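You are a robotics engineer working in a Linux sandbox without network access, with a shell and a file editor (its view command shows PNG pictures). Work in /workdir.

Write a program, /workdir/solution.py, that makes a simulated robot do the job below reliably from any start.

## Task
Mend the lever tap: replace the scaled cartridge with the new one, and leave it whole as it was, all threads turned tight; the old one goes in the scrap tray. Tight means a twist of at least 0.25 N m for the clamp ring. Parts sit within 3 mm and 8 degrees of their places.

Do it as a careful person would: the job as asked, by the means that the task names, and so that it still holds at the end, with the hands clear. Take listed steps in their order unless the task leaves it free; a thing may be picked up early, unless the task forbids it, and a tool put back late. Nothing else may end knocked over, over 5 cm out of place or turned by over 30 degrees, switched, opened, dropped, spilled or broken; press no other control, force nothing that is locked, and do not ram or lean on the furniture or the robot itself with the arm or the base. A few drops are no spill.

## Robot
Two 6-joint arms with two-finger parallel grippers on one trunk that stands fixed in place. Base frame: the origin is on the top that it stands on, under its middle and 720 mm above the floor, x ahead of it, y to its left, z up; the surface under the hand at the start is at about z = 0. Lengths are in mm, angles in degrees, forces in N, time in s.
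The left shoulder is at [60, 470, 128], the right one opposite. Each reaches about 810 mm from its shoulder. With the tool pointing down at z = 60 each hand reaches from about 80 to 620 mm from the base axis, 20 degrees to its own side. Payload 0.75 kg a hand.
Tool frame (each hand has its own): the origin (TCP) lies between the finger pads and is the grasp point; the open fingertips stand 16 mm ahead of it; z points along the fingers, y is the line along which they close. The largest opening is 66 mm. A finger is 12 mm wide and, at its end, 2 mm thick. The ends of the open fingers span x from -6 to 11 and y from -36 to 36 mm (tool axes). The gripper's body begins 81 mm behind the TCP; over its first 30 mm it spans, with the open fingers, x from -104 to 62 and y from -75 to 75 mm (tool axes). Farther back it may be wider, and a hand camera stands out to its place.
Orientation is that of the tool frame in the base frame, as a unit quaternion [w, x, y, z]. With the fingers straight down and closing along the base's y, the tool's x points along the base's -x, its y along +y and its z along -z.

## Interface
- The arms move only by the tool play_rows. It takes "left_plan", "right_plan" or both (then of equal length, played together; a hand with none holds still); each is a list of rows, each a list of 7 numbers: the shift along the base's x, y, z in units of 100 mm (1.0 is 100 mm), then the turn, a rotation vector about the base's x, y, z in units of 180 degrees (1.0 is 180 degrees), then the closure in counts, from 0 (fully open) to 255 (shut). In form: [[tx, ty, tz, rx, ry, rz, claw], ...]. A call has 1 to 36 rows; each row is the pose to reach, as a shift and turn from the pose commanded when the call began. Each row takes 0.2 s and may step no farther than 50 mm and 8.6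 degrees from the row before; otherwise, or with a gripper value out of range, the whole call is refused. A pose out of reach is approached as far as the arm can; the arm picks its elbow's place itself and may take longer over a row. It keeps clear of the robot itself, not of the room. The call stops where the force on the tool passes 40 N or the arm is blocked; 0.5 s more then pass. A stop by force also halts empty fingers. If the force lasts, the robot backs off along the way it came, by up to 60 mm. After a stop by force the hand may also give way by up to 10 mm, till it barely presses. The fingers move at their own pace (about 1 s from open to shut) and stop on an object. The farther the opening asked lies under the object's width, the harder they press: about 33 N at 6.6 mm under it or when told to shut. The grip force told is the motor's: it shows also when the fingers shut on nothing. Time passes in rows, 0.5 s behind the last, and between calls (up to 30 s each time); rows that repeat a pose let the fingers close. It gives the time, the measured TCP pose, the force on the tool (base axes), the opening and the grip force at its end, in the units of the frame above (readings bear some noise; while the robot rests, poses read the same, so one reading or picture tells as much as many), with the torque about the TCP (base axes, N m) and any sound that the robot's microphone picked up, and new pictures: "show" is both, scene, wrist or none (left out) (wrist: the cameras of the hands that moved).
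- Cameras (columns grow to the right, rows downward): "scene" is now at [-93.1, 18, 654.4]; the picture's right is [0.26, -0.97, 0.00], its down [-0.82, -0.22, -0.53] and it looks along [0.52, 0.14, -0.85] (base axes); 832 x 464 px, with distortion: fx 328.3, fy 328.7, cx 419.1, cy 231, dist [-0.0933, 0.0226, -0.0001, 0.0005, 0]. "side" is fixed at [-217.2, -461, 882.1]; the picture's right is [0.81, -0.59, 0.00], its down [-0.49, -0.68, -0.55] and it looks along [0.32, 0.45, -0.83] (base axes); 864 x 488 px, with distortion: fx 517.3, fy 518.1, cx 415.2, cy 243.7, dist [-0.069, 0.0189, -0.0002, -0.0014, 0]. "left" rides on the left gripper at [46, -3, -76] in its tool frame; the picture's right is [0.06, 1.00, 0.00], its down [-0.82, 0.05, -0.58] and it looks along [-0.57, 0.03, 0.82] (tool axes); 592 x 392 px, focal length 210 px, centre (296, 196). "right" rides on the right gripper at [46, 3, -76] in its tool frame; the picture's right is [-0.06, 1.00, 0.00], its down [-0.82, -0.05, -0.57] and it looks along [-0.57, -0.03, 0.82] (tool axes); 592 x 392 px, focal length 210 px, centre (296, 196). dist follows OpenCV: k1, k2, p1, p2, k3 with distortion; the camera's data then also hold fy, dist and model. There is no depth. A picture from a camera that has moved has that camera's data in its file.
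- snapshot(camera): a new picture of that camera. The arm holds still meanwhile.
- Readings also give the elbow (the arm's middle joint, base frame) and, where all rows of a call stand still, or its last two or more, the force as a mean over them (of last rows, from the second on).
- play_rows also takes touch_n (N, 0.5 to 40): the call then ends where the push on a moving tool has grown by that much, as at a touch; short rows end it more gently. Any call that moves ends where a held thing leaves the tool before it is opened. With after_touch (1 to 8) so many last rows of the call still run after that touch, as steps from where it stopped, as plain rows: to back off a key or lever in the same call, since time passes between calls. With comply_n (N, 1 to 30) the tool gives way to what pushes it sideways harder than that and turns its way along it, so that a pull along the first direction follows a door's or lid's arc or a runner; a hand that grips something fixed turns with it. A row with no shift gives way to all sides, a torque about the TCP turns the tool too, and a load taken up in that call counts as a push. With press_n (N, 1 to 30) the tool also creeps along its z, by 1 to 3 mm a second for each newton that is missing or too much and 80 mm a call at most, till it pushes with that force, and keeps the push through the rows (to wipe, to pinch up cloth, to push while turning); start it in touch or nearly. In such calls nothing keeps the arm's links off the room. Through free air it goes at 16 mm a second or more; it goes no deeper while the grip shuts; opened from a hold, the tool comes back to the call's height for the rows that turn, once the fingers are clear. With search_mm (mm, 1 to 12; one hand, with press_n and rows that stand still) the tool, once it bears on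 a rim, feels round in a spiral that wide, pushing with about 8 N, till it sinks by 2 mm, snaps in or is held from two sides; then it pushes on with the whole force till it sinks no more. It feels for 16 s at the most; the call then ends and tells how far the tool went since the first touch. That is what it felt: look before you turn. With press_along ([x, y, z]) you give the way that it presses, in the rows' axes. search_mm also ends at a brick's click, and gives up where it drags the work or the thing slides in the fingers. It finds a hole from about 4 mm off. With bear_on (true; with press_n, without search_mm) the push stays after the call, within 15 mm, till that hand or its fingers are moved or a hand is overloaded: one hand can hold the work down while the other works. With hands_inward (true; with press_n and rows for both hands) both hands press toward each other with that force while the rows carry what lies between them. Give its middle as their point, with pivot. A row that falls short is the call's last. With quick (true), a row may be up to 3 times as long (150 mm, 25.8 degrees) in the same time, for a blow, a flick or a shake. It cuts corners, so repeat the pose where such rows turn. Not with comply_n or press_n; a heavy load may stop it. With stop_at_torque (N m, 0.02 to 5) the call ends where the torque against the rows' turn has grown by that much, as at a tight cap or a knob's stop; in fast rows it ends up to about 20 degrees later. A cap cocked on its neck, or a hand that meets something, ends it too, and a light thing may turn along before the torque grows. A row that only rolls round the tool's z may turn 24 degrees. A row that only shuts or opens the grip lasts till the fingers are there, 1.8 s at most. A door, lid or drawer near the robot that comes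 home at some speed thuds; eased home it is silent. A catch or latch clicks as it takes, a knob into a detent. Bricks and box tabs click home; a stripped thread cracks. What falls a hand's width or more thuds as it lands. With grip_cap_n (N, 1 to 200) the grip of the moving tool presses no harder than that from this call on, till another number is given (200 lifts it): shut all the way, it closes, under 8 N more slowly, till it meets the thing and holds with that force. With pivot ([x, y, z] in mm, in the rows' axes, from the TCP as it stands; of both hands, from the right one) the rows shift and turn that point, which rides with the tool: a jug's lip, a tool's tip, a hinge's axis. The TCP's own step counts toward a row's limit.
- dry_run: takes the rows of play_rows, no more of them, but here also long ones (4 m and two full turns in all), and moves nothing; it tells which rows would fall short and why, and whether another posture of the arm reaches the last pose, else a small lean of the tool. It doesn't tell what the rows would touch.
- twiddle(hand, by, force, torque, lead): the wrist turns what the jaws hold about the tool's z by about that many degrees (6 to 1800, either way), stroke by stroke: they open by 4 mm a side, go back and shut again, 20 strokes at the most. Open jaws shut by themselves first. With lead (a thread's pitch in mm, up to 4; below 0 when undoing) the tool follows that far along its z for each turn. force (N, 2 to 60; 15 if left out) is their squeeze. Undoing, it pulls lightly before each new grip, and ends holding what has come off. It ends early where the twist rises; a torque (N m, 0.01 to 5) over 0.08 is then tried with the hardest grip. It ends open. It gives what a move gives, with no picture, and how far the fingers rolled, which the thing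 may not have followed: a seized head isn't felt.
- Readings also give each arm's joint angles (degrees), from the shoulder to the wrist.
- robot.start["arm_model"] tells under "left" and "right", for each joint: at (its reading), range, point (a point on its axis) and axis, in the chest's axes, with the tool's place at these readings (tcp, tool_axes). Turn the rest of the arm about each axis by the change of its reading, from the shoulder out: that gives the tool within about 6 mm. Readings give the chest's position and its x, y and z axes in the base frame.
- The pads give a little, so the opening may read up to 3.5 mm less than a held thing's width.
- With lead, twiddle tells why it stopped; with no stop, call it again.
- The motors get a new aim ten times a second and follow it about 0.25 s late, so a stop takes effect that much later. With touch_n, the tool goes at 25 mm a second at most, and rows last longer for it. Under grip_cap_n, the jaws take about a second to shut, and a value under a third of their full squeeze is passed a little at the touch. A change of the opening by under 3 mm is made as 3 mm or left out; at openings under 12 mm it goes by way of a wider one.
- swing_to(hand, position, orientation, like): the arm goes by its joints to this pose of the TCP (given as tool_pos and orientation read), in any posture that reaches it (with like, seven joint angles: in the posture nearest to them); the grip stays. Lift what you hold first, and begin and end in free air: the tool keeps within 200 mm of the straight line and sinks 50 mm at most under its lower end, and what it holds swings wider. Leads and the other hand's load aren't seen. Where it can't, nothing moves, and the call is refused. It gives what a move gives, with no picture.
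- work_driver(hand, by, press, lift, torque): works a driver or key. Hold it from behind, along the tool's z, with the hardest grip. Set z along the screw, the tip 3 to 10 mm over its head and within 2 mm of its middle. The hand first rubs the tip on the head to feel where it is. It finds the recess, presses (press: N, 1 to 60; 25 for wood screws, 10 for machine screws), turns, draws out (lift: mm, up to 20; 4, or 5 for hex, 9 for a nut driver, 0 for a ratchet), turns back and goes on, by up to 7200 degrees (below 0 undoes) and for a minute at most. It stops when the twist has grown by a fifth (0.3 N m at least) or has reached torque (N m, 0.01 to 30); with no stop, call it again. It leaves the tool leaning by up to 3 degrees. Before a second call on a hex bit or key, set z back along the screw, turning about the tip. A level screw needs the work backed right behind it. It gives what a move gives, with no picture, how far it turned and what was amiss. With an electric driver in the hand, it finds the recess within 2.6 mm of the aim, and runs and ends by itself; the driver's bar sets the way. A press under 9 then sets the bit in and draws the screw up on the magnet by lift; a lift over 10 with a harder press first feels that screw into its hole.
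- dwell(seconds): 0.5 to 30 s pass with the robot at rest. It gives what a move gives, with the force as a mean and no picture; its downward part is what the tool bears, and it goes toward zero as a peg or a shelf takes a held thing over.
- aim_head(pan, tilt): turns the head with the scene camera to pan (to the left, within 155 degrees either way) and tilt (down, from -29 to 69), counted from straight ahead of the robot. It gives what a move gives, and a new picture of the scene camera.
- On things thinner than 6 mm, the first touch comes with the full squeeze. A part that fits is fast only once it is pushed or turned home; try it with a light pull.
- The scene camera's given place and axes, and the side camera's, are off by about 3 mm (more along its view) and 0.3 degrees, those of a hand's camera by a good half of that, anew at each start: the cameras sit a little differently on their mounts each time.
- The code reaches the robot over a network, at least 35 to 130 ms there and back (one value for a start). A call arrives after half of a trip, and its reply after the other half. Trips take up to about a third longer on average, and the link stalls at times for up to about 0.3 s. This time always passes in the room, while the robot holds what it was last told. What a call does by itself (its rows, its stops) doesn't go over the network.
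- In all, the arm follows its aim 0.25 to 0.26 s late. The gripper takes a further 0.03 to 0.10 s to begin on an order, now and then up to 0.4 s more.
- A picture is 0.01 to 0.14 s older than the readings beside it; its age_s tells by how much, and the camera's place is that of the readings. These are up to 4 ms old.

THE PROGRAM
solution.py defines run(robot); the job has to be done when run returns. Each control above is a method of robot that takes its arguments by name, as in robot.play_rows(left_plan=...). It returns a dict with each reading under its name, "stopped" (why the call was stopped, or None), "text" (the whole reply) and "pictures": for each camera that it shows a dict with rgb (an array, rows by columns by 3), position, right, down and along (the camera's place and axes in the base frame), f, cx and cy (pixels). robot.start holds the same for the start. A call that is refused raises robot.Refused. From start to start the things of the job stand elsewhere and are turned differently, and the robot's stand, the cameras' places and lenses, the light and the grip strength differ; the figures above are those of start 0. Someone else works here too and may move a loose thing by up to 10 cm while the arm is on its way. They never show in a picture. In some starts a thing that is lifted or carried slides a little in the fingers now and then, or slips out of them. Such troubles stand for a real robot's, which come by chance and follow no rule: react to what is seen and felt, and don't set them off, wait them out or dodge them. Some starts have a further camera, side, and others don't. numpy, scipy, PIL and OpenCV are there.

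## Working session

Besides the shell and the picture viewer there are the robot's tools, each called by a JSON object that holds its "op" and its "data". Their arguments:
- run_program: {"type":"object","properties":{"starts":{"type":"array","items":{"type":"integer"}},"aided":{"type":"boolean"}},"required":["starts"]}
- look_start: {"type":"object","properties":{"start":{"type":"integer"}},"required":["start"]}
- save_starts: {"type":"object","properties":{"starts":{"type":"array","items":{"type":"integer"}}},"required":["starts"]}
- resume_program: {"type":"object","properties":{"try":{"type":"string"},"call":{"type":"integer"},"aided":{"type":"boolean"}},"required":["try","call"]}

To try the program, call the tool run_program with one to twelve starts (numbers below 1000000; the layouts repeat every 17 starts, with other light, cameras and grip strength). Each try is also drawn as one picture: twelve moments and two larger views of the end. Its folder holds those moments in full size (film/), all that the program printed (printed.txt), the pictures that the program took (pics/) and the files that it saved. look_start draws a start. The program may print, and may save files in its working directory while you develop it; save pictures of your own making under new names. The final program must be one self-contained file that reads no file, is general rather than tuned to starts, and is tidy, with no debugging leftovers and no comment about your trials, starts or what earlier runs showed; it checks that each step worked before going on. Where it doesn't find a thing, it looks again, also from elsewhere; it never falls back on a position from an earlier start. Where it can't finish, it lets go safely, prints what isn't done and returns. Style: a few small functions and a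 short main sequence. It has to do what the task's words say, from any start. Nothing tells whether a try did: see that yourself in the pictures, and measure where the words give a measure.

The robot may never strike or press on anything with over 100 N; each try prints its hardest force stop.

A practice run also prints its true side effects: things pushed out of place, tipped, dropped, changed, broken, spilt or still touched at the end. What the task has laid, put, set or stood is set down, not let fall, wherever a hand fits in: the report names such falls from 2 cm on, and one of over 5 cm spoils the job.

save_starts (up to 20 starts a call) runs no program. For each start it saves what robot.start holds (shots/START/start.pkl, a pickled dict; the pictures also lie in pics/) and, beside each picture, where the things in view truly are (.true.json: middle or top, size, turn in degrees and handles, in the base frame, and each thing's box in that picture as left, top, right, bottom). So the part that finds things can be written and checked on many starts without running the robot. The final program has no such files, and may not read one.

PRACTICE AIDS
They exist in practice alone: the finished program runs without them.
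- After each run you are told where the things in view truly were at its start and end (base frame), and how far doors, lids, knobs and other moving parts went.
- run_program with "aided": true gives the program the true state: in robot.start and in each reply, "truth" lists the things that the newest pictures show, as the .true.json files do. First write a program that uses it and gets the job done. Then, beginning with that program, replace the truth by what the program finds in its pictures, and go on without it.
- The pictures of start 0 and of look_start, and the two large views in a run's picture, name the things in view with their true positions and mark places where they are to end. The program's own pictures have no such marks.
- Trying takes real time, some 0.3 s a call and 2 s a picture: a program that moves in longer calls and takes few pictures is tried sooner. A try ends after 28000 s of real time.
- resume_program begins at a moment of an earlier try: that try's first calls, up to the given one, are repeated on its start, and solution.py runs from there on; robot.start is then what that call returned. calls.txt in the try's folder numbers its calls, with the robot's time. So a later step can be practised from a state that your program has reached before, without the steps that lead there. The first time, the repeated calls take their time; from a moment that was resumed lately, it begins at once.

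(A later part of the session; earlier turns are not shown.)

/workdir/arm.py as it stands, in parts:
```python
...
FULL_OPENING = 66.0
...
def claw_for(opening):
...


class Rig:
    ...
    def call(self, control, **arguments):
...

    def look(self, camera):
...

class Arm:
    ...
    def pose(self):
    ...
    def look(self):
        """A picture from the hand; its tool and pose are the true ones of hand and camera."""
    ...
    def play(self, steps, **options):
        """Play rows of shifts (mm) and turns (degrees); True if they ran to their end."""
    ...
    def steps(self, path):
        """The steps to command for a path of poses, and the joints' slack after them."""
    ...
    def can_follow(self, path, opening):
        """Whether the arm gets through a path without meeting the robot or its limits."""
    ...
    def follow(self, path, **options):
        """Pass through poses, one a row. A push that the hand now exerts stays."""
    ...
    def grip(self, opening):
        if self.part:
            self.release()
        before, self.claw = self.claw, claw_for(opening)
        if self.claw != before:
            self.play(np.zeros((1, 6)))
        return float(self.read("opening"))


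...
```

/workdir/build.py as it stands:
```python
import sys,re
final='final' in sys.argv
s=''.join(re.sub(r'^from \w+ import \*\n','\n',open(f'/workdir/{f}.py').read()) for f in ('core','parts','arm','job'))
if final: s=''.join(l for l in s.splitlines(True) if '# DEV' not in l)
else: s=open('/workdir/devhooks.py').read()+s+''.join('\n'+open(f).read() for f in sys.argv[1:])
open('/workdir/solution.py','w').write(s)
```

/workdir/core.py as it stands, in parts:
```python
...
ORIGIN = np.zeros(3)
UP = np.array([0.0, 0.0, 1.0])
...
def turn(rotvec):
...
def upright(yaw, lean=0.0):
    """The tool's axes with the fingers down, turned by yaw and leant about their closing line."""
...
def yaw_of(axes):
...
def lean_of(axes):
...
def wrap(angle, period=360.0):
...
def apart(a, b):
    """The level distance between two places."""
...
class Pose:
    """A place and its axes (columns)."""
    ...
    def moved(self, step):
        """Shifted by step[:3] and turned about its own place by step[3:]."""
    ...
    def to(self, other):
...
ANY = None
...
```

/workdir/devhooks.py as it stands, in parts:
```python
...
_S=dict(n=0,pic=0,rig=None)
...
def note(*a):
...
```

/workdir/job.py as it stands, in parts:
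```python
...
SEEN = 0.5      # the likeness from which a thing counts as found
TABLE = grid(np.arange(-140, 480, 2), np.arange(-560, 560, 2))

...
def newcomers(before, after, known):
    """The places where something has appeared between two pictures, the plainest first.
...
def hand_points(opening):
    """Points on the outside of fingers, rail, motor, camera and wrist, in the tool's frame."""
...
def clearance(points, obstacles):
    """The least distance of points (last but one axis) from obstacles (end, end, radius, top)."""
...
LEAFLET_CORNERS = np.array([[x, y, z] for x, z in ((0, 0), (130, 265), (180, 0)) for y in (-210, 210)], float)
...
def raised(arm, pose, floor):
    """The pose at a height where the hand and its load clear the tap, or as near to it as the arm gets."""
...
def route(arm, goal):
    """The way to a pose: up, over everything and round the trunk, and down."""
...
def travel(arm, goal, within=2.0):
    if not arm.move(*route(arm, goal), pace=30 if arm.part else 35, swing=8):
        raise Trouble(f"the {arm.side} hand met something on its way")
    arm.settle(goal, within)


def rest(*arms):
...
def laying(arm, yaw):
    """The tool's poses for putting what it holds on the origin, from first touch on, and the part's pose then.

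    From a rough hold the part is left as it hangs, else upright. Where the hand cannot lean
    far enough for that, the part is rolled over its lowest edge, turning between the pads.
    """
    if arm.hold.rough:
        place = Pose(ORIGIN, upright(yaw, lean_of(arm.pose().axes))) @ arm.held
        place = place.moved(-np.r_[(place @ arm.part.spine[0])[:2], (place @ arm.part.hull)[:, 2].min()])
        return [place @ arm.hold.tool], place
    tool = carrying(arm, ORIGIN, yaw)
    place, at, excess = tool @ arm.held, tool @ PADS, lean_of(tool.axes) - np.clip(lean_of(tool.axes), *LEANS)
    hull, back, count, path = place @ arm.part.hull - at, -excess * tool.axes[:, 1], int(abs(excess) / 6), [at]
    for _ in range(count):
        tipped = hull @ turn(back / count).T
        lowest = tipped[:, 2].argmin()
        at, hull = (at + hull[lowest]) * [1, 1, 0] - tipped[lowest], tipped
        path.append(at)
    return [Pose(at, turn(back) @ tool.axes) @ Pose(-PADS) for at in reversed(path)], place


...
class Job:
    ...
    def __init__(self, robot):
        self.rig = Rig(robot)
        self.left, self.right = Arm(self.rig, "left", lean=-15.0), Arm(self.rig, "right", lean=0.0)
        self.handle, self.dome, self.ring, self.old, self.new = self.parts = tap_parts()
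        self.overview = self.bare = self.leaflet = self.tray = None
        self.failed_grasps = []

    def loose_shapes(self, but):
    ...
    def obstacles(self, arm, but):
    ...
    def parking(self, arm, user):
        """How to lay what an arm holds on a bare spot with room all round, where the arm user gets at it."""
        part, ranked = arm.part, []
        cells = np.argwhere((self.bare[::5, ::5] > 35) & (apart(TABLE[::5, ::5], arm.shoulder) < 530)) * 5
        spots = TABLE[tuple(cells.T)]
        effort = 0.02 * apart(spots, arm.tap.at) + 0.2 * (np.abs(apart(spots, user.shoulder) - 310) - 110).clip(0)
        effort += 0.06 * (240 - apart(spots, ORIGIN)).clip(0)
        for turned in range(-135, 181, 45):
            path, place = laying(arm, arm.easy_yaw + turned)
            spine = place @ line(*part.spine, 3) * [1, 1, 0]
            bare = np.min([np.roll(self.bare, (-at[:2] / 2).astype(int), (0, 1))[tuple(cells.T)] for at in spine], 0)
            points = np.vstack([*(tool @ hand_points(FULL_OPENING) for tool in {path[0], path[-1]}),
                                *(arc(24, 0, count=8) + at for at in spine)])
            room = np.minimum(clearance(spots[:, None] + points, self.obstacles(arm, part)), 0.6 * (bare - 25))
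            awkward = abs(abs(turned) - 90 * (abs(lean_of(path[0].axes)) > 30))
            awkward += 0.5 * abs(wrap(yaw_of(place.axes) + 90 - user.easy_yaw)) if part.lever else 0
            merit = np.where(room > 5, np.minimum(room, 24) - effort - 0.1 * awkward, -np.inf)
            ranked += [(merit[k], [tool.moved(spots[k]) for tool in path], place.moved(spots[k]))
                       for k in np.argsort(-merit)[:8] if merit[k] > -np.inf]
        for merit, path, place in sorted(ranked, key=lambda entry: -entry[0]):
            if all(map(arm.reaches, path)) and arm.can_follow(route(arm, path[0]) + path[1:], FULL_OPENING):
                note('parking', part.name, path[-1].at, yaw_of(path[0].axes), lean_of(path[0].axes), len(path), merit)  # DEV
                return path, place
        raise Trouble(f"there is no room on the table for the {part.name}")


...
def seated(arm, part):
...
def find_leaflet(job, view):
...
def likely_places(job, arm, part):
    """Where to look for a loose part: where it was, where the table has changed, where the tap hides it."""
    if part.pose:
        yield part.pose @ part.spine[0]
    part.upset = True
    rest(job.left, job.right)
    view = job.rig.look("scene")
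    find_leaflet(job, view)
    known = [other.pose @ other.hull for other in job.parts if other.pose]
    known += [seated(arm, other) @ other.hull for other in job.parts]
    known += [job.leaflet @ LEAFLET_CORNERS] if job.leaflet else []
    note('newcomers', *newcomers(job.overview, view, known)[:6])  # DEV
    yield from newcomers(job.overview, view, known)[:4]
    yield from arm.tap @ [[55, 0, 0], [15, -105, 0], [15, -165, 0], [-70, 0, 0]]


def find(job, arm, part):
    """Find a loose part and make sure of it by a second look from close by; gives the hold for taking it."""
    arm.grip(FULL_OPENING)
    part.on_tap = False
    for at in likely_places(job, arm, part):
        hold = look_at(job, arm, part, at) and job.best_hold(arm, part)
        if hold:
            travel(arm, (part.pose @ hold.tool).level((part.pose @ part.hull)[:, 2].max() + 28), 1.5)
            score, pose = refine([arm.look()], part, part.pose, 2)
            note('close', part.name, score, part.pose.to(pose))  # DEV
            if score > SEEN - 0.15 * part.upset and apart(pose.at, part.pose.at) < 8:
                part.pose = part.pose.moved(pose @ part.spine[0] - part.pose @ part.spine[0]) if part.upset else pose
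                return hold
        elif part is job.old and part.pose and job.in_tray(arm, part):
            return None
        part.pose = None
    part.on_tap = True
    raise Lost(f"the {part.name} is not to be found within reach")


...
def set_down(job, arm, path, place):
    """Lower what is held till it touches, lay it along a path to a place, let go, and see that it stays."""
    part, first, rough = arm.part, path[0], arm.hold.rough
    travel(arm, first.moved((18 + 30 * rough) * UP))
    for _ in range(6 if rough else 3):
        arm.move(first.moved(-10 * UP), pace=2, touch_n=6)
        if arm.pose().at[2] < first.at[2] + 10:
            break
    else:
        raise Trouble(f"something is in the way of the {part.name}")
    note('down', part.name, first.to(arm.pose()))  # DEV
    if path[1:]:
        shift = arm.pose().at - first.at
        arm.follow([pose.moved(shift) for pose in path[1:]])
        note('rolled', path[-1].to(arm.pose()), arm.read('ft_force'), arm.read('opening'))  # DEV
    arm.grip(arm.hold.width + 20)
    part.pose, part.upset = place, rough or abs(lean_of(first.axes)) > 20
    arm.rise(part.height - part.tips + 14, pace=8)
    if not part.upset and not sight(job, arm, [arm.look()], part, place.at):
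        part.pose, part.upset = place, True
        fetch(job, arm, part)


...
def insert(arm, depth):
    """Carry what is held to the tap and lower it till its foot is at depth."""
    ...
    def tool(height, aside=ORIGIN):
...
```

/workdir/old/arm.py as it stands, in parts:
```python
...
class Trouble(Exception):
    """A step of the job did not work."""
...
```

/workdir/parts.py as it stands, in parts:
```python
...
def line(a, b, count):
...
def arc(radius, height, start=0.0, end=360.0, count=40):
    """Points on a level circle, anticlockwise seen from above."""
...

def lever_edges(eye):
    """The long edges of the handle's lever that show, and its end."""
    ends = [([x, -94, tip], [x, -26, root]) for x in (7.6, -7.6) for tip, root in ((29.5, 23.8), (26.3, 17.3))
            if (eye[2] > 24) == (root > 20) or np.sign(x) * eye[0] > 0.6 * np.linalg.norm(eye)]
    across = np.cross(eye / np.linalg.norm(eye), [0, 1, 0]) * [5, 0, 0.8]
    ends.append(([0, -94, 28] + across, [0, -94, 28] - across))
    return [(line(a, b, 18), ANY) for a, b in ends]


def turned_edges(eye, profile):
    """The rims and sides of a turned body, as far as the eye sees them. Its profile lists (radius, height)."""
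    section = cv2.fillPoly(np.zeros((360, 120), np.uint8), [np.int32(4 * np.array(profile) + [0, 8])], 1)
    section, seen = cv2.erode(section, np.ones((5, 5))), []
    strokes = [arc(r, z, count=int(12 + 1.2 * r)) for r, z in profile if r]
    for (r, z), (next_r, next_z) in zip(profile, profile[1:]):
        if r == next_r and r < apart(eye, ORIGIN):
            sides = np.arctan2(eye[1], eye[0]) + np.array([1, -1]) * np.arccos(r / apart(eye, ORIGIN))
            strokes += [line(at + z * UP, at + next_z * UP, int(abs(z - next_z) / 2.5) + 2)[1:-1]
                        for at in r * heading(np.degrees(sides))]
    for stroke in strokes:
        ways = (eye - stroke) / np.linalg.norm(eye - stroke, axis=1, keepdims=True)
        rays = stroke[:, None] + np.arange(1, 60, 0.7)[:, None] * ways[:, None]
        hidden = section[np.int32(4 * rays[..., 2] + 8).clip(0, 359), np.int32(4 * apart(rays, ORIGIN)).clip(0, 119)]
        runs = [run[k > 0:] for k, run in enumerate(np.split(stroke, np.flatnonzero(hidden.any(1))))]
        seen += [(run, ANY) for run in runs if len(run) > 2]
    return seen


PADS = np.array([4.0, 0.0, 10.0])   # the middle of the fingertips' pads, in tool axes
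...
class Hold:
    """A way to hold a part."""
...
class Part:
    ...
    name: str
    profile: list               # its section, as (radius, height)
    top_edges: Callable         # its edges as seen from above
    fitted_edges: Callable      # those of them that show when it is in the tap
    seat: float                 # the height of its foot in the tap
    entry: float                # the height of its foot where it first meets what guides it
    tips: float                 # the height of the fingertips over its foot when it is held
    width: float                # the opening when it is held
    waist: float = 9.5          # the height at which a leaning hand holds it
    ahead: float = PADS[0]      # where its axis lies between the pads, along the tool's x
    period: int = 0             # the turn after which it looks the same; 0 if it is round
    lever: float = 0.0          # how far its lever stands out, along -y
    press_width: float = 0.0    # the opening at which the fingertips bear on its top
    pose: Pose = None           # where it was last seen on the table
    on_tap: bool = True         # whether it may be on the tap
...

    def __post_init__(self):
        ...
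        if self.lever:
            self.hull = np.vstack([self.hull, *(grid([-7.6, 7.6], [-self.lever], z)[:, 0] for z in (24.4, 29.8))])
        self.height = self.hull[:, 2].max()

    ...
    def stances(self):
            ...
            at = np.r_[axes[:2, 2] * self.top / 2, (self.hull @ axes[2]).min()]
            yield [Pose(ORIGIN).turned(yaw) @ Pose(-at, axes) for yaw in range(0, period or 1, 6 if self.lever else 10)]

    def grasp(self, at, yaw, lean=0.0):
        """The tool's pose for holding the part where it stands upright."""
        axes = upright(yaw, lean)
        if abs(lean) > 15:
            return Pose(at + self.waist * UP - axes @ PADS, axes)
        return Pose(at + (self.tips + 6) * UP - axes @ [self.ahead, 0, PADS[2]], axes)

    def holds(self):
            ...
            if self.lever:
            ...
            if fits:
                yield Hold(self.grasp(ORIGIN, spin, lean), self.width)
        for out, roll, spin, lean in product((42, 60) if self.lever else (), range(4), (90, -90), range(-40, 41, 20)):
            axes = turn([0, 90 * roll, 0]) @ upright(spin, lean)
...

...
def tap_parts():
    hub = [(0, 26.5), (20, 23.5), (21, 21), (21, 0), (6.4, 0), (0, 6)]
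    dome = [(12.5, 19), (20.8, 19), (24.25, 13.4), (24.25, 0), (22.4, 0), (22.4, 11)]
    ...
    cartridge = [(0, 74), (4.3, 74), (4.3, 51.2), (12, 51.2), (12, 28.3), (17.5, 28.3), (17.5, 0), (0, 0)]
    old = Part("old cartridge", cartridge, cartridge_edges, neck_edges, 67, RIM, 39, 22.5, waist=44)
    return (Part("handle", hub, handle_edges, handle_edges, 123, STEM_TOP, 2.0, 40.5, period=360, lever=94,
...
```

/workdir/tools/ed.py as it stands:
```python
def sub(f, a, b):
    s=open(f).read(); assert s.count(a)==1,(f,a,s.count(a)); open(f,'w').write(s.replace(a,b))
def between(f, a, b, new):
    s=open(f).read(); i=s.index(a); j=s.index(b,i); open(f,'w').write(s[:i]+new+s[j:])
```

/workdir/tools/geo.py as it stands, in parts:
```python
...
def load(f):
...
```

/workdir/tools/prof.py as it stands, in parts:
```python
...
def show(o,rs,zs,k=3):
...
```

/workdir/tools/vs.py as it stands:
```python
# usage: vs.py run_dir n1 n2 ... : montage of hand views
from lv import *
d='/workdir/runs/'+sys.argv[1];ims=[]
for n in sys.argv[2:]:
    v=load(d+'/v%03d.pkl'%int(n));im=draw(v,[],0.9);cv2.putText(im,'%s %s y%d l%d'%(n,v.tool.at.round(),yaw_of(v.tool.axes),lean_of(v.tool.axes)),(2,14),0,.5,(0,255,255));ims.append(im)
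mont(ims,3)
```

```bash
cd /workdir && python3 - <<'E'
import sys; sys.path.insert(0,'tools')
from ed import *
between('parts.py','def lever_edges(eye):','def turned_edges','''def lever_edges(eye):
    """The long edges of the handle's lever that show."""
    return [(line([x, -94, tip], [x, -26, root], 18), ANY)
            for x in (7.6, -7.6) for tip, root in ((31, 23.8), (27.8, 17.3))
            if (eye[2] > 24) == (root > 20) or np.sign(x) * eye[0] > 0.6 * np.linalg.norm(eye)]


''')
sub('parts.py','for z in (24.4, 29.8))','for z in (27.8, 31))')
sub('parts.py','6 if self.lever else 10','3 if self.lever else 10')
sub('parts.py','hub = [(0, 26.5), (20, 23.5), (21, 21), (21, 0), (6.4, 0), (0, 6)]','hub = [(0, 26.5), (20.8, 23), (20.8, 0), (6.4, 0), (0, 6)]')
sub('job.py','pace=30 if arm.part else 35, swing=8)','pace=30 if arm.part else 35, swing=7)')
sub('arm.py','self.play(np.zeros((1, 6)))','self.play(np.zeros((1, 6)), grip_cap_n=200)')
sub('job.py','''        shift = arm.pose().at - first.at
        arm.follow([pose.moved(shift) for pose in path[1:]])
''','''        shift = arm.pose().at - first.at - UP
        arm.follow([pose.moved(shift) for pose in path[:1] * 3 + path], grip_cap_n=9)
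''')
sub('job.py','''        self.failed_grasps = []
''','''        self.failed_grasps, self.used_spots = [], []
''')
sub('job.py','''        effort += 0.06 * (240 - apart(spots, ORIGIN)).clip(0)
        for turned in range(-135, 181, 45):
''','''        effort += 0.06 * (240 - apart(spots, ORIGIN)).clip(0) + 5 * sum(apart(spots, at) < 40 for at in self.used_spots)
        askew = wrap(yaw_of(arm.hold.tool.axes) - 90, 45) if part.lever and not arm.hold.rough else 0
        for turned in np.arange(-135, 181, 45) + askew:
''')
sub('job.py','awkward += 0.5 * abs(','awkward += abs(')
sub('job.py','''                return path, place
''','''                self.used_spots.append(place.at)
                return path, place
''')
E
cat > tools/exp_slip.py <<'E'
# harness: open the claw at a random row of some carrying travels, like a natural slip
_sight = sight
def sight(job, arm, views, part, around):
    t = [q for q in _S['truth'] or [] if q['name'].endswith(part.name) or part.name == 'old cartridge' and q['name'].startswith('scaled')]
    seen = _sight(job, arm, views, part, around)
    if t: note('   truth', t[0]['centre'], 'tilt', t[0].get('tilt'), 'seen' if seen else 'NOT SEEN')
    return seen
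_travel = travel
_X = dict(rng=None, left={})
def travel(arm, goal, within=2.0):
    if _X['rng'] is None:
        _X['rng'] = np.random.default_rng(int(abs(sum(arm.rig.robot.start['right_tool_pos']) * 1000)) + SALT)
        r = _X['rng']
        _X['left'] = {n: int(r.integers(1, 3)) for n in WHO}
        _X['left'].update({n: 1 for n in WHO if 'cartridge' in n})
    part = arm.part
    if part and part.name in _X['left']:
        _X['left'][part.name] -= 1
        if _X['left'][part.name] == 0:
            path, start = [], arm.pose()
            for g in route(arm, goal):
                step = start.to(g)
                count = int(max(np.linalg.norm(step[:3]) / 30, np.linalg.norm(step[3:]) / 7)) + 1
                path += [start.moved(step * k / count) for k in range(1, count + 1)]
                start = g
            k = int(_X['rng'].integers(2, max(3, min(len(path) - 2, 12))))
            steps, arm.slack = arm.steps(path[:k + 3])
            plan = arm.plan(steps, 255)
            for row in plan[arm.side + '_plan'][k:]: row[6] = claw_for(arm.hold.width + 8)
            arm.rig.call('play_rows', **plan)
            note('DROP', part.name, 'row', k, 'of', len(path), path[k].at)
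            arm.play(np.zeros((3, 6)))
    _travel(arm, goal, within)
E
echo "SALT=0; WHO=['handle','clamp ring']" > tools/cfg.py
python3 build.py tools/exp_tumble.py && python3 -c "import solution"
```

```text
(no output)
```

{"op": "run_program", "data": {"starts": [1,2,6], "aided": true}}

```text
start 1: the program crashed; ended at 338 s after 150 calls; force stops 0; side effects: none; picture: runs/032_start1/film.png
truly, at the start (base frame, mm): new cartridge middle [25.0, -99.0, 37.0], turned 123.0 degrees; dome cover middle [123.0, -20.0, 113.0], turned -90.0 degrees; tap handle middle [123.0, -57.0, 139.0], turned -90.0 degrees; tap scrap top [138.0, 240.0, 4.0], turned -90.0 degrees; lever tap leaflet middle [408.0, -171.0, 133.0], turned -110.0 degrees; scrap tray middle [138.0, 240.0, 14.0], turned -90.0 degrees
truly, at the end (base frame, mm): new cartridge middle [25.0, -99.0, 37.0], turned 123.0 degrees; clamp ring middle [123.0, -20.0, 106.0], turned -90.0 degrees; dome cover middle [266.0, -583.0, 10.0], turned 86.0 degrees; tap handle middle [19.0, -249.0, 16.0], turned -91.0 degrees; scaled cartridge middle [123.0, -20.0, 104.0], turned -90.0 degrees; tap scrap top [138.0, 240.0, 4.0], turned -90.0 degrees; scrap tray middle [138.0, 240.0, 14.0], turned -90.0 degrees; lever tap leaflet middle [408.0, -171.0, 133.0], turned -110.0 degrees
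Traceback (most recent call last):
  File "solution.py", line 1629, in run
    note('RESULT', part.name, attempt(job, step))
                              ~~~~~~~^^^^^^^^^^^
  File "solution.py", line 1570, in attempt
    step()
    ~~~~^^
  File "solution.py", line 1626, in <lambda>
    for part, step in ((job.handle, lambda: pull_off(job, job.handle)), (job.dome, lambda: pull_off(job, job.dome)),
                                                                                           ~~~~~~~~^^^^^^^^^^^^^^^
  File "solution.py", line 1489, in pull_off
    stand_up(job, arm, part)
    ~~~~~~~~^^^^^^^^^^^^^^^^
  File "solution.py", line 1246, in stand_up
    hold = fetch(job, arm, part)
  File "solution.py", line 1234, in fetch
    calibrate(helper, [], 195)
    ~~~~~~~~~^^^^^^^^^^^^^^^^^
  File "solution.py", line 1045, in calibrate
    if fit_joints(arm, views, top) > SEEN:
       ~~~~~~~~~~^^^^^^^^^^^^^^^^^
  File "solution.py", line 734, in fit_joints
    note('cal', arm.side, arm.mount, arm.offsets, arm.tap.at, [[round(float(likeness(v, o, arm.tap)[0]), 2) for o in (oo[:4], oo[4:])] for v, oo in zip(views, outlines)])  # DEV
                                                                            ~~~~~~~~^^^^^^^^^^^^^^^
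  File "solution.py", line 222, in likeness
    return np.hstack(scores).mean(1)
           ~~~~~~~~~^^^^^^^^
ValueError: need at least one array to concatenate

start 2: the program ran to its end; ended at 557 s after 214 calls; force stops 0; side effects: none; picture: runs/032_start2/film.png
truly, at the start (base frame, mm): new cartridge middle [13.0, -119.0, 37.0], turned -159.0 degrees; dome cover middle [123.0, 30.0, 113.0], turned -90.0 degrees; tap handle middle [123.0, -7.0, 139.0], turned -90.0 degrees; tap scrap top [138.0, 290.0, 4.0], turned -90.0 degrees; lever tap leaflet middle [379.0, 25.0, 133.0], turned -88.0 degrees; scrap tray middle [138.0, 290.0, 14.0], turned -90.0 degrees
truly, at the end (base frame, mm): new cartridge middle [261.0, -266.0, 37.0], turned -17.0 degrees; clamp ring middle [123.0, 30.0, 106.0], turned -90.0 degrees; dome cover middle [143.0, -258.0, 10.0], turned -87.0 degrees; tap handle middle [1.0, -271.0, 16.0], turned -121.0 degrees; scaled cartridge middle [123.0, 30.0, 104.0], turned -90.0 degrees; tap scrap top [138.0, 290.0, 4.0], turned -90.0 degrees; scrap tray middle [138.0, 290.0, 14.0], turned -90.0 degrees; lever tap leaflet middle [379.0, 25.0, 133.0], turned -88.0 degrees

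start 6: the program crashed; ended at 565 s after 218 calls; force stops 1, the hardest at 40 N; side effects: none; picture: runs/032_start6/film.png
truly, at the start (base frame, mm): new cartridge middle [34.0, -182.0, 37.0], turned -104.0 degrees; dome cover middle [173.0, -20.0, 113.0], turned -90.0 degrees; tap handle middle [173.0, -57.0, 139.0], turned -90.0 degrees; tap scrap top [188.0, 240.0, 4.0], turned -90.0 degrees; lever tap leaflet middle [417.0, -98.0, 133.0], turned -96.0 degrees; scrap tray middle [188.0, 240.0, 14.0], turned -90.0 degrees
truly, at the end (base frame, mm): 
Traceback (most recent call last):
  File "solution.py", line 1629, in run
    note('RESULT', part.name, attempt(job, step))
                              ~~~~~~~^^^^^^^^^^^
  File "solution.py", line 1570, in attempt
    step()
    ~~~~^^
  File "solution.py", line 1626, in <lambda>
    for part, step in ((job.handle, lambda: pull_off(job, job.handle)), (job.dome, lambda: pull_off(job, job.dome)),
                                                                                           ~~~~~~~~^^^^^^^^^^^^^^^
  File "solution.py", line 1489, in pull_off
    stand_up(job, arm, part)
    ~~~~~~~~^^^^^^^^^^^^^^^^
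  File "solution.py", line 1246, in stand_up
    hold = fetch(job, arm, part)
  File "solution.py", line 1234, in fetch
    calibrate(helper, [], 195)
    ~~~~~~~~~^^^^^^^^^^^^^^^^^
  File "solution.py", line 1045, in calibrate
    if fit_joints(arm, views, top) > SEEN:
       ~~~~~~~~~~^^^^^^^^^^^^^^^^^
  File "solution.py", line 734, in fit_joints
    note('cal', arm.side, arm.mount, arm.offsets, arm.tap.at, [[round(float(likeness(v, o, arm.tap)[0]), 2) for o in (oo[:4], oo[4:])] for v, oo in zip(views, outlines)])  # DEV
                                                                            ~~~~~~~~^^^^^^^^^^^^^^^
  File "solution.py", line 222, in likeness
    return np.hstack(scores).mean(1)
           ~~~~~~~~~^^^^^^^^
ValueError: need at least one array to concatenate
```

```bash
cd /workdir && for s in 1 2 6; do echo "--- $s"; grep -v -E "cal |survey|tray|leaflet|inspect|pull|grasp plan|close " runs/032_start$s/log.txt | cut -c1-150; done
```

```text
--- 1
#0 == exp
#20 grasp handle 41.30 [-0.5 0.5 -0.0 -0.1 -0.1 -0.1]
#21   >> [126.5 -11.9 171.7] heard: pop
#22 parking handle [-29.9 -226.0 18.0] 89.10 0.00 1 18.16
#27 DROP handle [-29.9 -226.0 18.0]
#29 newcomers [-32.0 -112.0 0.0] [228.0 -12.0 0.0]
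#37 sight handle 0.70 [-41.9 -105.7 -1.2] 13.86 0.00
#37    truth [-35.0, -146.0, 16.0] tilt 0 seen
#45 grasp handle 41.30 [-1.2 -0.8 -0.6 -0.2 0.2 0.5]
#48 parking handle [60.2 -209.7 20.3] 50.00 -20.00 1 14.03
#51 down handle [0.0 0.8 -1.5 0.4 0.2 0.0]
#54 sight handle 0.65 [60.6 -209.4 -0.2] -1.92 0.00
#54    truth [59.0, -249.0, 16.0] tilt 0 seen
#60 sight handle 0.54 [60.8 -209.3 1.3] -2.29 0.00
#60    truth [59.0, -249.0, 16.0] tilt 0 seen
#69 grasp handle 41.00 [-0.5 -0.5 -0.8 -0.1 0.0 0.4]
#72 parking handle [20.2 -209.7 20.3] 60.00 -20.00 1 14.86
#74 down handle [-1.3 0.6 -1.5 0.0 0.2 -0.2]
#77 sight handle 0.65 [19.3 -209.1 0.1] -0.43 0.00
#77    truth [19.0, -249.0, 16.0] tilt 0 seen
#83 sight handle 0.66 [21.0 -208.1 -0.9] -0.26 0.00
#83    truth [19.0, -249.0, 16.0] tilt 0 seen
#86 RESULT handle None
#94 grasp dome cover 47.80 [-0.6 -0.7 -1.9 -0.3 0.0 0.1]
#95   >> [126.4 -15.7 169.8] heard: pop
#96 parking dome cover [270.0 -506.0 18.5] 90.00 0.00 1 13.74
#100   >> [271.8 -507.6 136.7] heard: thud
#101 DROP dome cover [270.0 -506.0 18.5]
#103 newcomers [228.0 -12.0 0.0]
#111 sight dome cover 0.37 [213.4 -14.6 24.6] -91.41 90.00
#111    truth [266.0, -583.0, 10.0] tilt 180 NOT SEEN
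#117 sight dome cover 0.39 [212.6 -7.7 25.4] -87.29 90.00
#117    truth [266.0, -583.0, 10.0] tilt 180 NOT SEEN
#123 sight dome cover 0.37 [105.3 -146.4 26.9] -4.60 90.00
#123    truth [266.0, -583.0, 10.0] tilt 180 NOT SEEN
#129 sight dome cover 0.46 [115.1 -169.4 15.9] -178.88 90.03
#129    truth [266.0, -583.0, 10.0] tilt 180 seen
#141 sight dome cover 0.28 [34.6 -21.8 17.5] 145.69 45.00
#141    truth [266.0, -583.0, 10.0] tilt 180 NOT SEEN
--- 2
#0 == exp
#22 grasp handle 41.40 [0.0 -0.3 -2.1 -0.1 -0.2 0.2]
#23   >> [126.2 30.8 172.0] heard: pop
#24 parking handle [220.1 -246.0 18.0] 89.28 0.00 1 18.07
#29 DROP handle [220.1 -246.0 18.0]
#31 newcomers [270.0 -222.0 0.0] [232.0 34.0 0.0]
#38 sight handle 0.77 [255.1 -223.8 26.9] 9.75 177.26
#38    truth [263.0, -255.0, 13.0] tilt 177 seen
#45 grasp handle 15.20 [-1.0 -0.8 -1.3 -0.2 0.3 0.1]
#48 parking handle [-40.0 -277.9 18.5] 90.00 3.33 1 17.69
#51 down handle [-0.8 1.6 -1.6 0.1 0.1 -0.1]
#60 sight handle 0.75 [-40.2 -236.9 26.8] -0.95 177.26
#60    truth [-39.0, -275.0, 13.0] tilt 177 seen
#67 grasp handle 41.40 [-0.2 -0.2 0.9 -0.1 -0.1 -0.1]
#70 parking handle [25.0 -239.3 19.0] -174.94 -50.00 16 13.23
#73 down handle [1.0 0.8 -3.6 -0.2 0.1 -0.3]
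#74 rolled [0.3 0.2 -0.4 0.7 0.1 0.3] [-2.7 -4.6 7.4] 40.0
#84 sight handle 0.63 [15.6 -233.9 -1.5] -32.62 14.47
#84    truth [1.0, -271.0, 16.0] tilt 0 seen
#87 RESULT handle None
#94 grasp dome cover 47.70 [0.2 -0.3 -0.1 -0.1 0.2 0.1]
#95   >> [126.8 30.3 171.5] heard: pop
#96 parking dome cover [180.0 -286.0 18.5] 90.00 0.00 1 17.57
#100   >> [182.5 -286.2 116.8] heard: thud
#101 DROP dome cover [180.0 -286.0 18.5]
#103 newcomers [198.0 -368.0 0.0] [232.0 38.0 0.0] [50.0 -236.0 0.0]
#109 sight dome cover 0.64 [186.1 -369.8 18.0] 1.64 180.00
#109    truth [191.0, -366.0, 10.0] tilt 180 seen
#116 grasp dome cover 47.70 [-0.7 0.5 1.0 0.1 0.3 -0.2]
#120 parking dome cover [240.5 -280.0 14.6] 180.00 40.00 16 17.39
#122 down dome cover [-0.5 -1.3 -0.6 -0.2 -0.1 0.1]
#123 rolled [4.4 1.5 5.7 0.5 -0.8 -0.8] [5.5 1.2 11.4] 47.4
#131 sight dome cover 0.67 [248.7 -281.5 21.6] -1.38 90.00
#131    truth [261.0, -276.0, 25.0] tilt 90 seen
#138 grasp dome cover 47.70 [-0.1 0.2 -0.5 0.2 0.2 -0.1]
#141 parking dome cover [149.5 -260.0 14.6] -0.00 40.00 7 18.25
#145 down dome cover [-1.0 -0.6 0.3 0.1 0.4 -0.4]
#146 rolled [-1.5 -1.9 1.1 -0.7 -0.1 0.2] [-5.1 -4.4 3.9] 47.7
#154 sight dome cover 0.71 [140.5 -262.6 -0.3] -0.74 0.00
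#154    truth [143.0, -258.0, 10.0] tilt 0 seen
#157 RESULT dome cover None
#161 sight new cartridge 0.89 [14.3 -118.5 0.9] -0.00 0.00
#161    truth [13.0, -119.0, 37.0] tilt 0 seen
#172 grasp new cartridge 22.60 [-0.7 0.4 1.7 0.1 0.1 -0.5]
#174 parking new cartridge [90.0 -206.0 55.0] 90.00 -0.00 1 18.51
#179 DROP new cartridge [90.0 -206.0 55.0]
#181 newcomers [104.0 -198.0 0.0] [232.0 36.0 0.0] [172.0 -250.0 0.0]
#187 sight new cartridge 0.66 [91.0 -179.2 16.3] -88.66 90.00
#187    truth [93.0, -213.0, 18.0] tilt 90 seen
#195 grasp new cartridge 22.90 [0.8 -0.6 -0.7 0.0 -0.1 -0.6]
#197 parking new cartridge [280.5 -280.0 49.1] -180.00 40.00 6 17.05
#199 down new cartridge [2.1 2.7 -2.9 0.3 -0.5 0.2]
#200 rolled [2.3 3.7 0.0 0.8 -0.3 -0.2] [2.6 3.7 -3.7] 23.3
#209 sight new cartridge 0.79 [257.3 -273.2 -1.1] 0.41 0.00
#209    truth [261.0, -266.0, 37.0] tilt 0 seen
#213 RESULT new cartridge None
--- 6
#0 == exp
#21 grasp handle 41.30 [0.5 1.1 -1.1 0.1 0.2 -0.2]
#22   >> [178.8 -15.3 170.8] heard: pop
#23 parking handle [250.0 -366.0 18.0] 89.29 0.00 1 16.77
#29 DROP handle [250.0 -366.0 18.0]
#31 newcomers [252.0 -176.0 0.0] [276.0 14.0 0.0] [80.0 -560.0 0.0]
#38 sight handle 0.77 [245.7 -188.9 27.8] 179.74 177.26
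#38    truth [243.0, -151.0, 13.0] tilt 177 seen
#47 grasp handle 41.30 [0.8 0.2 -0.0 -0.1 0.1 0.1]
#50 parking handle [339.4 -439.0 14.6] 5.06 40.00 22 10.05
#53 down handle [0.1 -0.1 -10.6 0.2 0.1 -0.2]
#54   >> [324.7 -439.5 23.3] stopped in row 24 (right hand): the force on the tool passed its limit at 40 N (the readings are from after the stop)
#54 rolled [-14.8 -0.5 8.7 -0.6 2.4 -0.0] [6.8 1.1 2.8] 40.0
#63 sight handle 0.84 [313.5 -440.6 29.0] 42.29 177.26
#63    truth [336.0, -468.0, 13.0] tilt 177 seen
#72 grasp handle 41.00 [-0.9 1.2 -2.9 -0.4 0.6 0.3]
#77 parking handle [271.6 -470.6 14.6] 80.02 40.00 16 6.60
#80 down handle [1.2 0.2 3.4 -0.4 0.0 -0.0]
#81 rolled [0.7 -3.1 6.6 -0.5 0.2 0.2] [-4.1 -3.3 9.4] 41.3
#90 sight handle 0.69 [271.6 -486.6 0.4] 0.03 0.00
#90    truth [269.0, -525.0, 16.0] tilt 0 seen
#93 RESULT handle None
#99 grasp dome cover 47.80 [0.8 -0.6 -1.7 -0.2 0.0 0.2]
#100   >> [178.7 -16.5 169.6] heard: pop
#101 parking dome cover [90.0 -266.0 18.5] 90.00 -0.00 1 18.69
#105   >> [89.6 -265.8 153.2] heard: thud
#106 DROP dome cover [90.0 -266.0 18.5]
#108 newcomers [86.0 -354.0 0.0] [262.0 16.0 0.0] [76.0 -560.0 0.0]
#115 sight dome cover 0.78 [81.8 -340.8 21.1] -1.41 180.00
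#121 grasp dome cover 47.60 [-0.9 -0.7 -0.5 -0.2 -0.2 -0.1]
#124 parking dome cover [-5.1 -270.0 19.0] -0.00 -50.00 16 16.05
#126 down dome cover [-2.2 1.5 1.2 0.4 0.1 0.2]
#127 rolled [4.2 0.6 5.3 -0.4 -1.0 -0.5] [6.8 -4.2 11.5] 47.4
#135 sight dome cover 0.34 [46.6 -267.5 -1.4] 2.42 9.37
#135    truth [44.0, -272.0, 10.0] tilt 180 NOT SEEN
#137 newcomers [46.0 -282.0 0.0] [262.0 16.0 0.0] [76.0 -560.0 0.0]
#143 sight dome cover 0.67 [44.6 -270.8 18.3] 0.12 180.00
#143    truth [44.0, -272.0, 10.0] tilt 180 seen
#150 grasp dome cover 47.60 [0.8 -0.4 -0.8 -0.1 -0.2 0.1]
#153 parking dome cover [379.5 -440.0 14.6] 0.00 40.00 16 14.76
#156 down dome cover [-0.4 -0.1 5.4 -0.0 0.2 -0.1]
#157 rolled [-4.0 -0.3 12.3 -0.0 0.7 0.2] [-10.2 -1.0 12.7] 47.4
#165 sight dome cover 0.45 [333.0 -446.1 0.4] 1.15 0.00
#165    truth [319.0, -442.0, 10.0] tilt 180 NOT SEEN
#167 newcomers [328.0 -448.0 0.0] [262.0 16.0 0.0]
#174 sight dome cover 0.65 [320.8 -441.7 21.0] -1.94 180.00
#174    truth [319.0, -442.0, 10.0] tilt 180 seen
#184 sight dome cover 0.40 [258.5 17.3 29.3] -177.91 78.34
#191 sight dome cover 0.35 [268.1 -22.1 23.4] 100.81 90.00
#197 sight dome cover 0.44 [174.7 -165.8 25.0] 170.26 76.70
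#203 sight dome cover 0.36 [170.5 -177.3 17.0] 179.02 76.48
#209 sight dome cover 0.29 [127.7 -51.1 43.8] -9.68 90.00
```

```bash
cd /workdir && sed -n '/^#167/,/^#184/p' runs/032_start6/log.txt | cut -c1-170; echo; sed -n '/^#37/,/^#86/p' runs/032_start1/log.txt | grep -v truth | cut -c1-170; echo; grep -E "^(12[1-4]|15[5-8]) " runs/032_start6/trace.txt | cut -c1-150; grep -E "^(5[2-5]) " runs/032_start6/trace.txt | cut -c1-150; ls runs/032_start1/pics | tr '\n' ' '
```

```text
#167 leaflet 0.88 [326.5 -89.0 0.4] -5.60
#167 newcomers [328.0 -448.0 0.0] [262.0 16.0 0.0]
#174 sight dome cover 0.65 [320.8 -441.7 21.0] -1.94 180.00
#174    truth [319.0, -442.0, 10.0] tilt 180 seen
#175 grasp plan dome cover 8.06 40.00 hold -10.00 -140.00 47.50 False -32.46 room 26.06
#177 close dome cover 0.05 [0.9 -8.5 1.0 0.0 -0.0 0.1]
#184 sight dome cover 0.40 [258.5 17.3 29.3] -177.91 78.34

#37 sight handle 0.70 [-41.9 -105.7 -1.2] 13.86 0.00
#38 grasp plan handle 63.86 -20.00 hold 50.00 -20.00 40.50 False 0.59 room 19.37
#40 close handle 0.59 [-1.4 -1.4 1.1 0.0 -0.0 -0.6]
#45 grasp handle 41.30 [-1.2 -0.8 -0.6 -0.2 0.2 0.5]
#48 parking handle [60.2 -209.7 20.3] 50.00 -20.00 1 14.03
#51 down handle [0.0 0.8 -1.5 0.4 0.2 0.0]
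#54 sight handle 0.65 [60.6 -209.4 -0.2] -1.92 0.00
#56 grasp plan handle 58.08 -20.00 hold 60.00 -20.00 40.50 False 2.04 room 23.92
#60 sight handle 0.54 [60.8 -209.3 1.3] -2.29 0.00
#61 grasp plan handle 57.71 -20.00 hold 60.00 -20.00 40.50 False 2.03 room 25.09
#64 close handle 0.60 [-0.1 0.1 -1.8 0.0 -0.0 0.4]
#69 grasp handle 41.00 [-0.5 -0.5 -0.8 -0.1 0.0 0.4]
#72 parking handle [20.2 -209.7 20.3] 60.00 -20.00 1 14.86
#74 down handle [-1.3 0.6 -1.5 0.0 0.2 -0.2]
#77 sight handle 0.65 [19.3 -209.1 0.1] -0.43 0.00
#79 grasp plan handle 99.57 -0.00 hold 100.00 -0.00 40.50 False 11.32 room 12.61
#83 sight handle 0.66 [21.0 -208.1 -0.9] -0.26 0.00
#84 grasp plan handle 129.74 -0.00 hold 130.00 -0.00 40.50 False 9.56 room 14.75
#86 close handle 0.73 [-0.1 -0.4 -0.3 0.0 0.0 -0.4]

121 r [83.1 -332.5 14.9] [-7.1 -36.2] 78.54 F [-0.2 0.7 2.5] Tz -0.01 o 47.6 32.5 
122 r [87.7 -322.9 23.0] [-7.1 -36.3] 78.70 F [-2.6 -6.3 1.2] Tz -0.12 o 47.4 33.0 
155 r [346.4 -440.6 46.9] [-36.7 -0.0] 0.11 F [1.2 -0.3 3.3] Tz 0.15 o 47.3 31.3 
156 r [345.6 -440.1 34.5] [-37.0 0.0] -0.05 F [-2.2 -0.3 0.0] Tz -0.01 o 47.3 31.0 stopped in row 10 (right hand): touch
157 r [375.5 -440.3 26.9] [-37.4 -0.1] 0.18 F [-10.2 -1.0 12.7] Tz -0.06 o 47.4 8.9 
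158 r [378.3 -440.3 20.8] [-37.1 -0.2] 0.26 F [-8.5 -0.3 2.0] Tz -0.01 o 66.0 0.0 
52 r [219.6 -447.7 93.9] [-36.7 -4.7] 4.97 F [1.9 1.9 2.9] Tz 0.02 o 41.3 32.3 
53 r [219.6 -447.9 64.4] [-36.7 -4.3] 4.84 F [0.7 1.5 4.0] Tz -0.04 o 41.1 32.5 
54 r [324.7 -439.5 23.3] [-38.4 -5.1] 5.12 F [6.8 1.1 2.8] Tz -0.06 o 40.0 10.1 stopped in row 24 (right hand): the force on the tool passed its limit
55 r [325.9 -439.1 22.1] [-38.0 -5.0] 5.17 F [6.4 1.3 -1.3] Tz -0.03 o 61.0 0.0 
000_left.json 000_left.png 000_right.json 000_right.png 000_scene.json 000_scene.png 000_side.json 000_side.png 005_scene.json 005_scene.png 008_right.json 008_right.png 010_right.json 010_right.png 012_right.json 012_right.png 015_right.json 015_right.png 018_right.json 018_right.png 038_scene.json 038_scene.png 045_right.json 045_right.png 048_right.json 048_right.png 052_right.json 052_right.png 060_scene.json 060_scene.png 069_right.json 069_right.png 075_right.json 075_right.png 080_right.json 080_right.png 088_scene.json 088_scene.png 095_right.json 095_right.png 102_right.json 102_right.png 105_right.json 105_right.png 111_right.json 111_right.png 125_scene.json 125_scene.png 130_right.json 130_right.png 134_right.json 134_right.png 138_right.json 138_right.png 141_right.json 141_right.png 146_right.json 146_right.png 148_right.json 148_right.png 152_right.json 152_right.png 155_right.json 155_right.png 159_right.json 159_right.png 165_right.json 165_right.png 168_right.json 168_right.png 172_left.json 172_left.png 174_left.json 174_left.png 176_left.json 176_left.png 178_left.json 178_left.png 
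```

View /workdir/runs/032_start1/pics/125_scene.png

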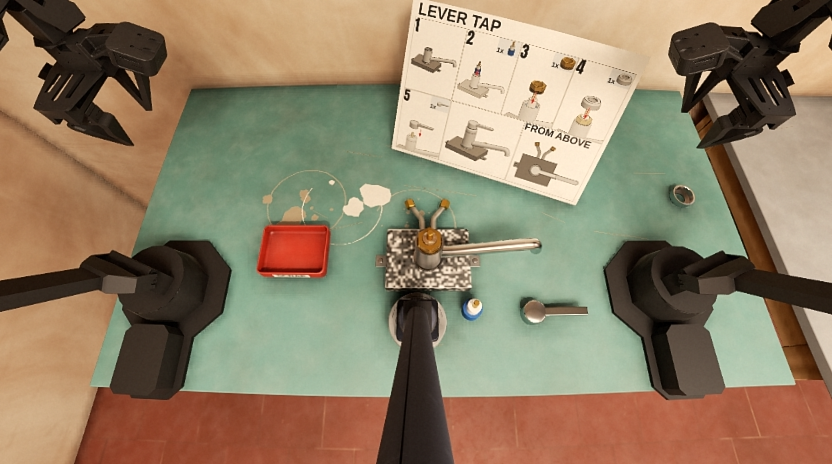

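```bash
cd /workdir/tools && python3 vs.py 032_start6 172 174 177 && python3 - <<'E'
import pickle
for n in (172,174,177):
    d=pickle.load(open('/workdir/runs/032_start6/v%03d.pkl'%n,'rb'));print([(q['name'],q['centre']) for q in d['truth'] if 'dome' in q['name']])
E
```

```text
[('dome cover', [319.0, -442.0, 10.0])]
[('dome cover', [319.0, -442.0, 10.0])]
[]
```

View /workdir/tmp/a.png

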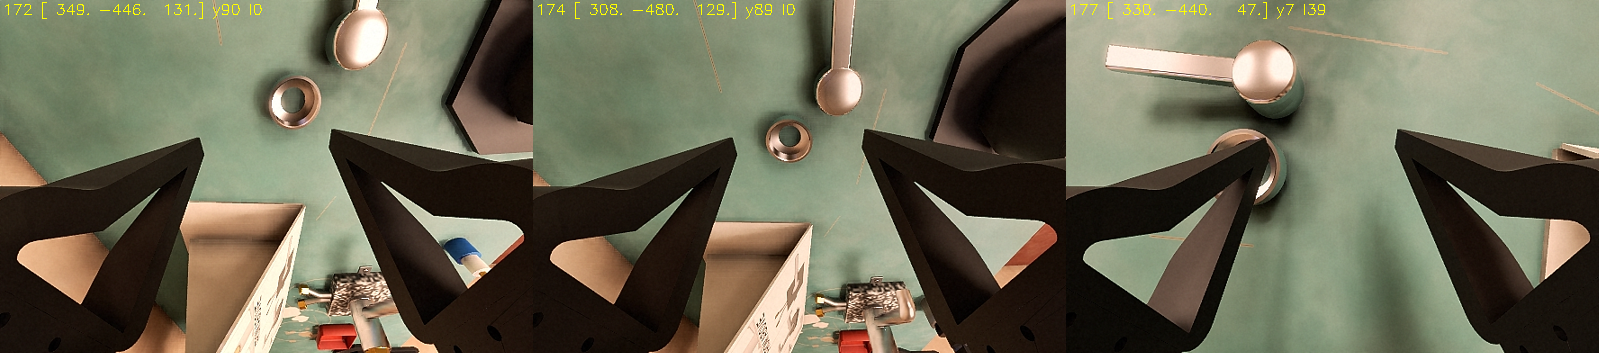

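```bash
cd /workdir && python3 - <<'E'
import sys; sys.path.insert(0,'tools')
from ed import *
sub('arm.py','for o in (oo[:4], oo[4:])]','for o in (oo[:4], oo[4:]) if o]')
sub('parts.py','''        if abs(lean) > 15:
            return Pose(at + self.waist * UP - axes @ PADS, axes)
''','''        if abs(lean) > 15:
            return Pose(at + (self.waists[abs(lean) > 110]) * UP - axes @ PADS, axes)
''')
sub('parts.py','''    waist: float = 9.5          # the height at which a leaning hand holds it
''','''    waists: tuple = (9.5, 5.5)  # the heights at which a leaning hand holds it, from above and from below
''')
sub('parts.py','(self.waists[abs(lean) > 110])','self.waists[int(abs(lean) > 110)]')
sub('parts.py','waist=44)','waists=(44, 44))')
sub('parts.py','''                yield Hold(self.grasp(ORIGIN, spin, lean), self.width)
''','''                yield Hold(self.grasp(ORIGIN, spin, lean), self.width, not -145 < lean < 135 + 10 * (self.lever > 0))
''')
sub('job.py','np.arange(-560, 560, 2))','np.arange(-640, 640, 2))')
sub('job.py','''        at, hull = (at + hull[lowest]) * [1, 1, 0] - tipped[lowest], tipped
        path.append(at)
    return [Pose(at, turn(back) @ tool.axes) @ Pose(-PADS) for at in reversed(path)], place
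''','''        at, hull = (at + hull[lowest]) * [1, 1, 0] - tipped[lowest], tipped
        path = [at] + path * (path[0][2] > 15)
    return [Pose(at, turn(back) @ tool.axes) @ Pose(-PADS) for at in path], place
''')
sub('job.py','''    From a rough hold the part is left as it hangs, else upright. Where the hand cannot lean
    far enough for that, the part is rolled over its lowest edge, turning between the pads.
''','''    From a rough hold the part is left as it hangs, else upright. Where the hand cannot lean far
    enough for that, the part is rolled over its lowest edge, turning between the pads, till it tips.
''')
sub('job.py','grip_cap_n=9)','grip_cap_n=7)')
between('job.py','''    part.upset = True
    rest(job.left, job.right)
''','def find(job','''    part.upset = True
    for hidden in (arm.tap @ [[55, 0, 0], [15, -105, 0], [15, -165, 0], [-70, 0, 0]], []):
        rest(job.left, job.right)
        view = job.rig.look("scene")
        find_leaflet(job, view)
        known = [other.pose @ other.hull for other in job.parts if other.pose]
        known += [seated(arm, other) @ other.hull for other in job.parts]
        known += [job.leaflet @ LEAFLET_CORNERS] if job.leaflet else []
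        note('newcomers', *newcomers(job.overview, view, known)[:6])  # DEV
        yield from [*newcomers(job.overview, view, known)[:4], *hidden]


''')
between('job.py','''        for turned in np.arange(-135, 181, 45) + askew:''','''        raise Trouble(f"there is no room on''','''        for turned in np.arange(-135, 181, 45) + askew:
            path, place = laying(arm, arm.easy_yaw + turned)
            again = part.grasp(place.at, yaw_of(place.axes) + 90 if part.lever else arm.easy_yaw + turned)
            spine = place @ line(*part.spine, 3) * [1, 1, 0]
            bare = np.min([np.roll(self.bare, (-at[:2] / 2).astype(int), (0, 1))[tuple(cells.T)] for at in spine], 0)
            points = np.vstack([*(tool @ hand_points(FULL_OPENING) for tool in {path[0], path[-1], again}),
                                *(arc(24, 0, count=8) + at for at in spine)])
            room = np.minimum(clearance(spots[:, None] + points, self.obstacles(arm, part)), 0.6 * (bare - 25))
            awkward = abs(abs(turned) - 90 * (abs(lean_of(path[0].axes)) > 30))
            awkward += abs(wrap(yaw_of(again.axes) - user.easy_yaw)) if part.lever else 0
            merit = np.where(room > 5, np.minimum(room, 24) - effort - 0.1 * awkward, -np.inf)
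            ranked += [(merit[k], [pose.moved(spots[k]) for pose in (*path, again, place)])
                       for k in np.argsort(-merit)[:8] if merit[k] > -np.inf]
        for merit, (*path, again, place) in sorted(ranked, key=lambda entry: -entry[0]):
            later = [raised(arm, again, again.at[2]), again] if user is arm and not arm.hold.rough else []
            if arm.can_follow(route(arm, path[0]) + path[1:] + later, FULL_OPENING):
                note('parking', part.name, path[-1].at, yaw_of(path[0].axes), lean_of(path[0].axes), len(path), merit)  # DEV
                self.used_spots.append(place.at)
                return path, place
''')
E
sed -n '/^def laying/,/^def levelled/p' job.py
```

```text
def laying(arm, yaw):
    """The tool's poses for putting what it holds on the origin, from first touch on, and the part's pose then.

    From a rough hold the part is left as it hangs, else upright. Where the hand cannot lean far
    enough for that, the part is rolled over its lowest edge, turning between the pads, till it tips.
    """
    if arm.hold.rough:
        place = Pose(ORIGIN, upright(yaw, lean_of(arm.pose().axes))) @ arm.held
        place = place.moved(-np.r_[(place @ arm.part.spine[0])[:2], (place @ arm.part.hull)[:, 2].min()])
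        return [place @ arm.hold.tool], place
    tool = carrying(arm, ORIGIN, yaw)
    place, at, excess = tool @ arm.held, tool @ PADS, lean_of(tool.axes) - np.clip(lean_of(tool.axes), *LEANS)
    hull, back, count, path = place @ arm.part.hull - at, -excess * tool.axes[:, 1], int(abs(excess) / 6), [at]
    for _ in range(count):
        tipped = hull @ turn(back / count).T
        lowest = tipped[:, 2].argmin()
        at, hull = (at + hull[lowest]) * [1, 1, 0] - tipped[lowest], tipped
        path = [at] + path * (path[0][2] > 15)
    return [Pose(at, turn(back) @ tool.axes) @ Pose(-PADS) for at in path], place


def levelled(place, hold):
```

```bash
cd /workdir && echo "SALT=0; WHO=['handle','clamp ring','dome cover']" > tools/cfg.py && python3 build.py tools/cfg.py tools/exp_slip.py && python3 -c "import solution" && cat > tools/lg.sh <<'E'
#!/bin/bash
# usage: lg.sh run start : compact recovery log
grep -v -E "cal |survey|tray|leaflet|pull |grasp plan|sink|undo|screw |snug|press |entry|held |heard: (pop|snap)$" /workdir/runs/$1_start$2/log.txt | cut -c1-${3:-130}
E
chmod +x tools/lg.sh
```

```text
(no output)
```

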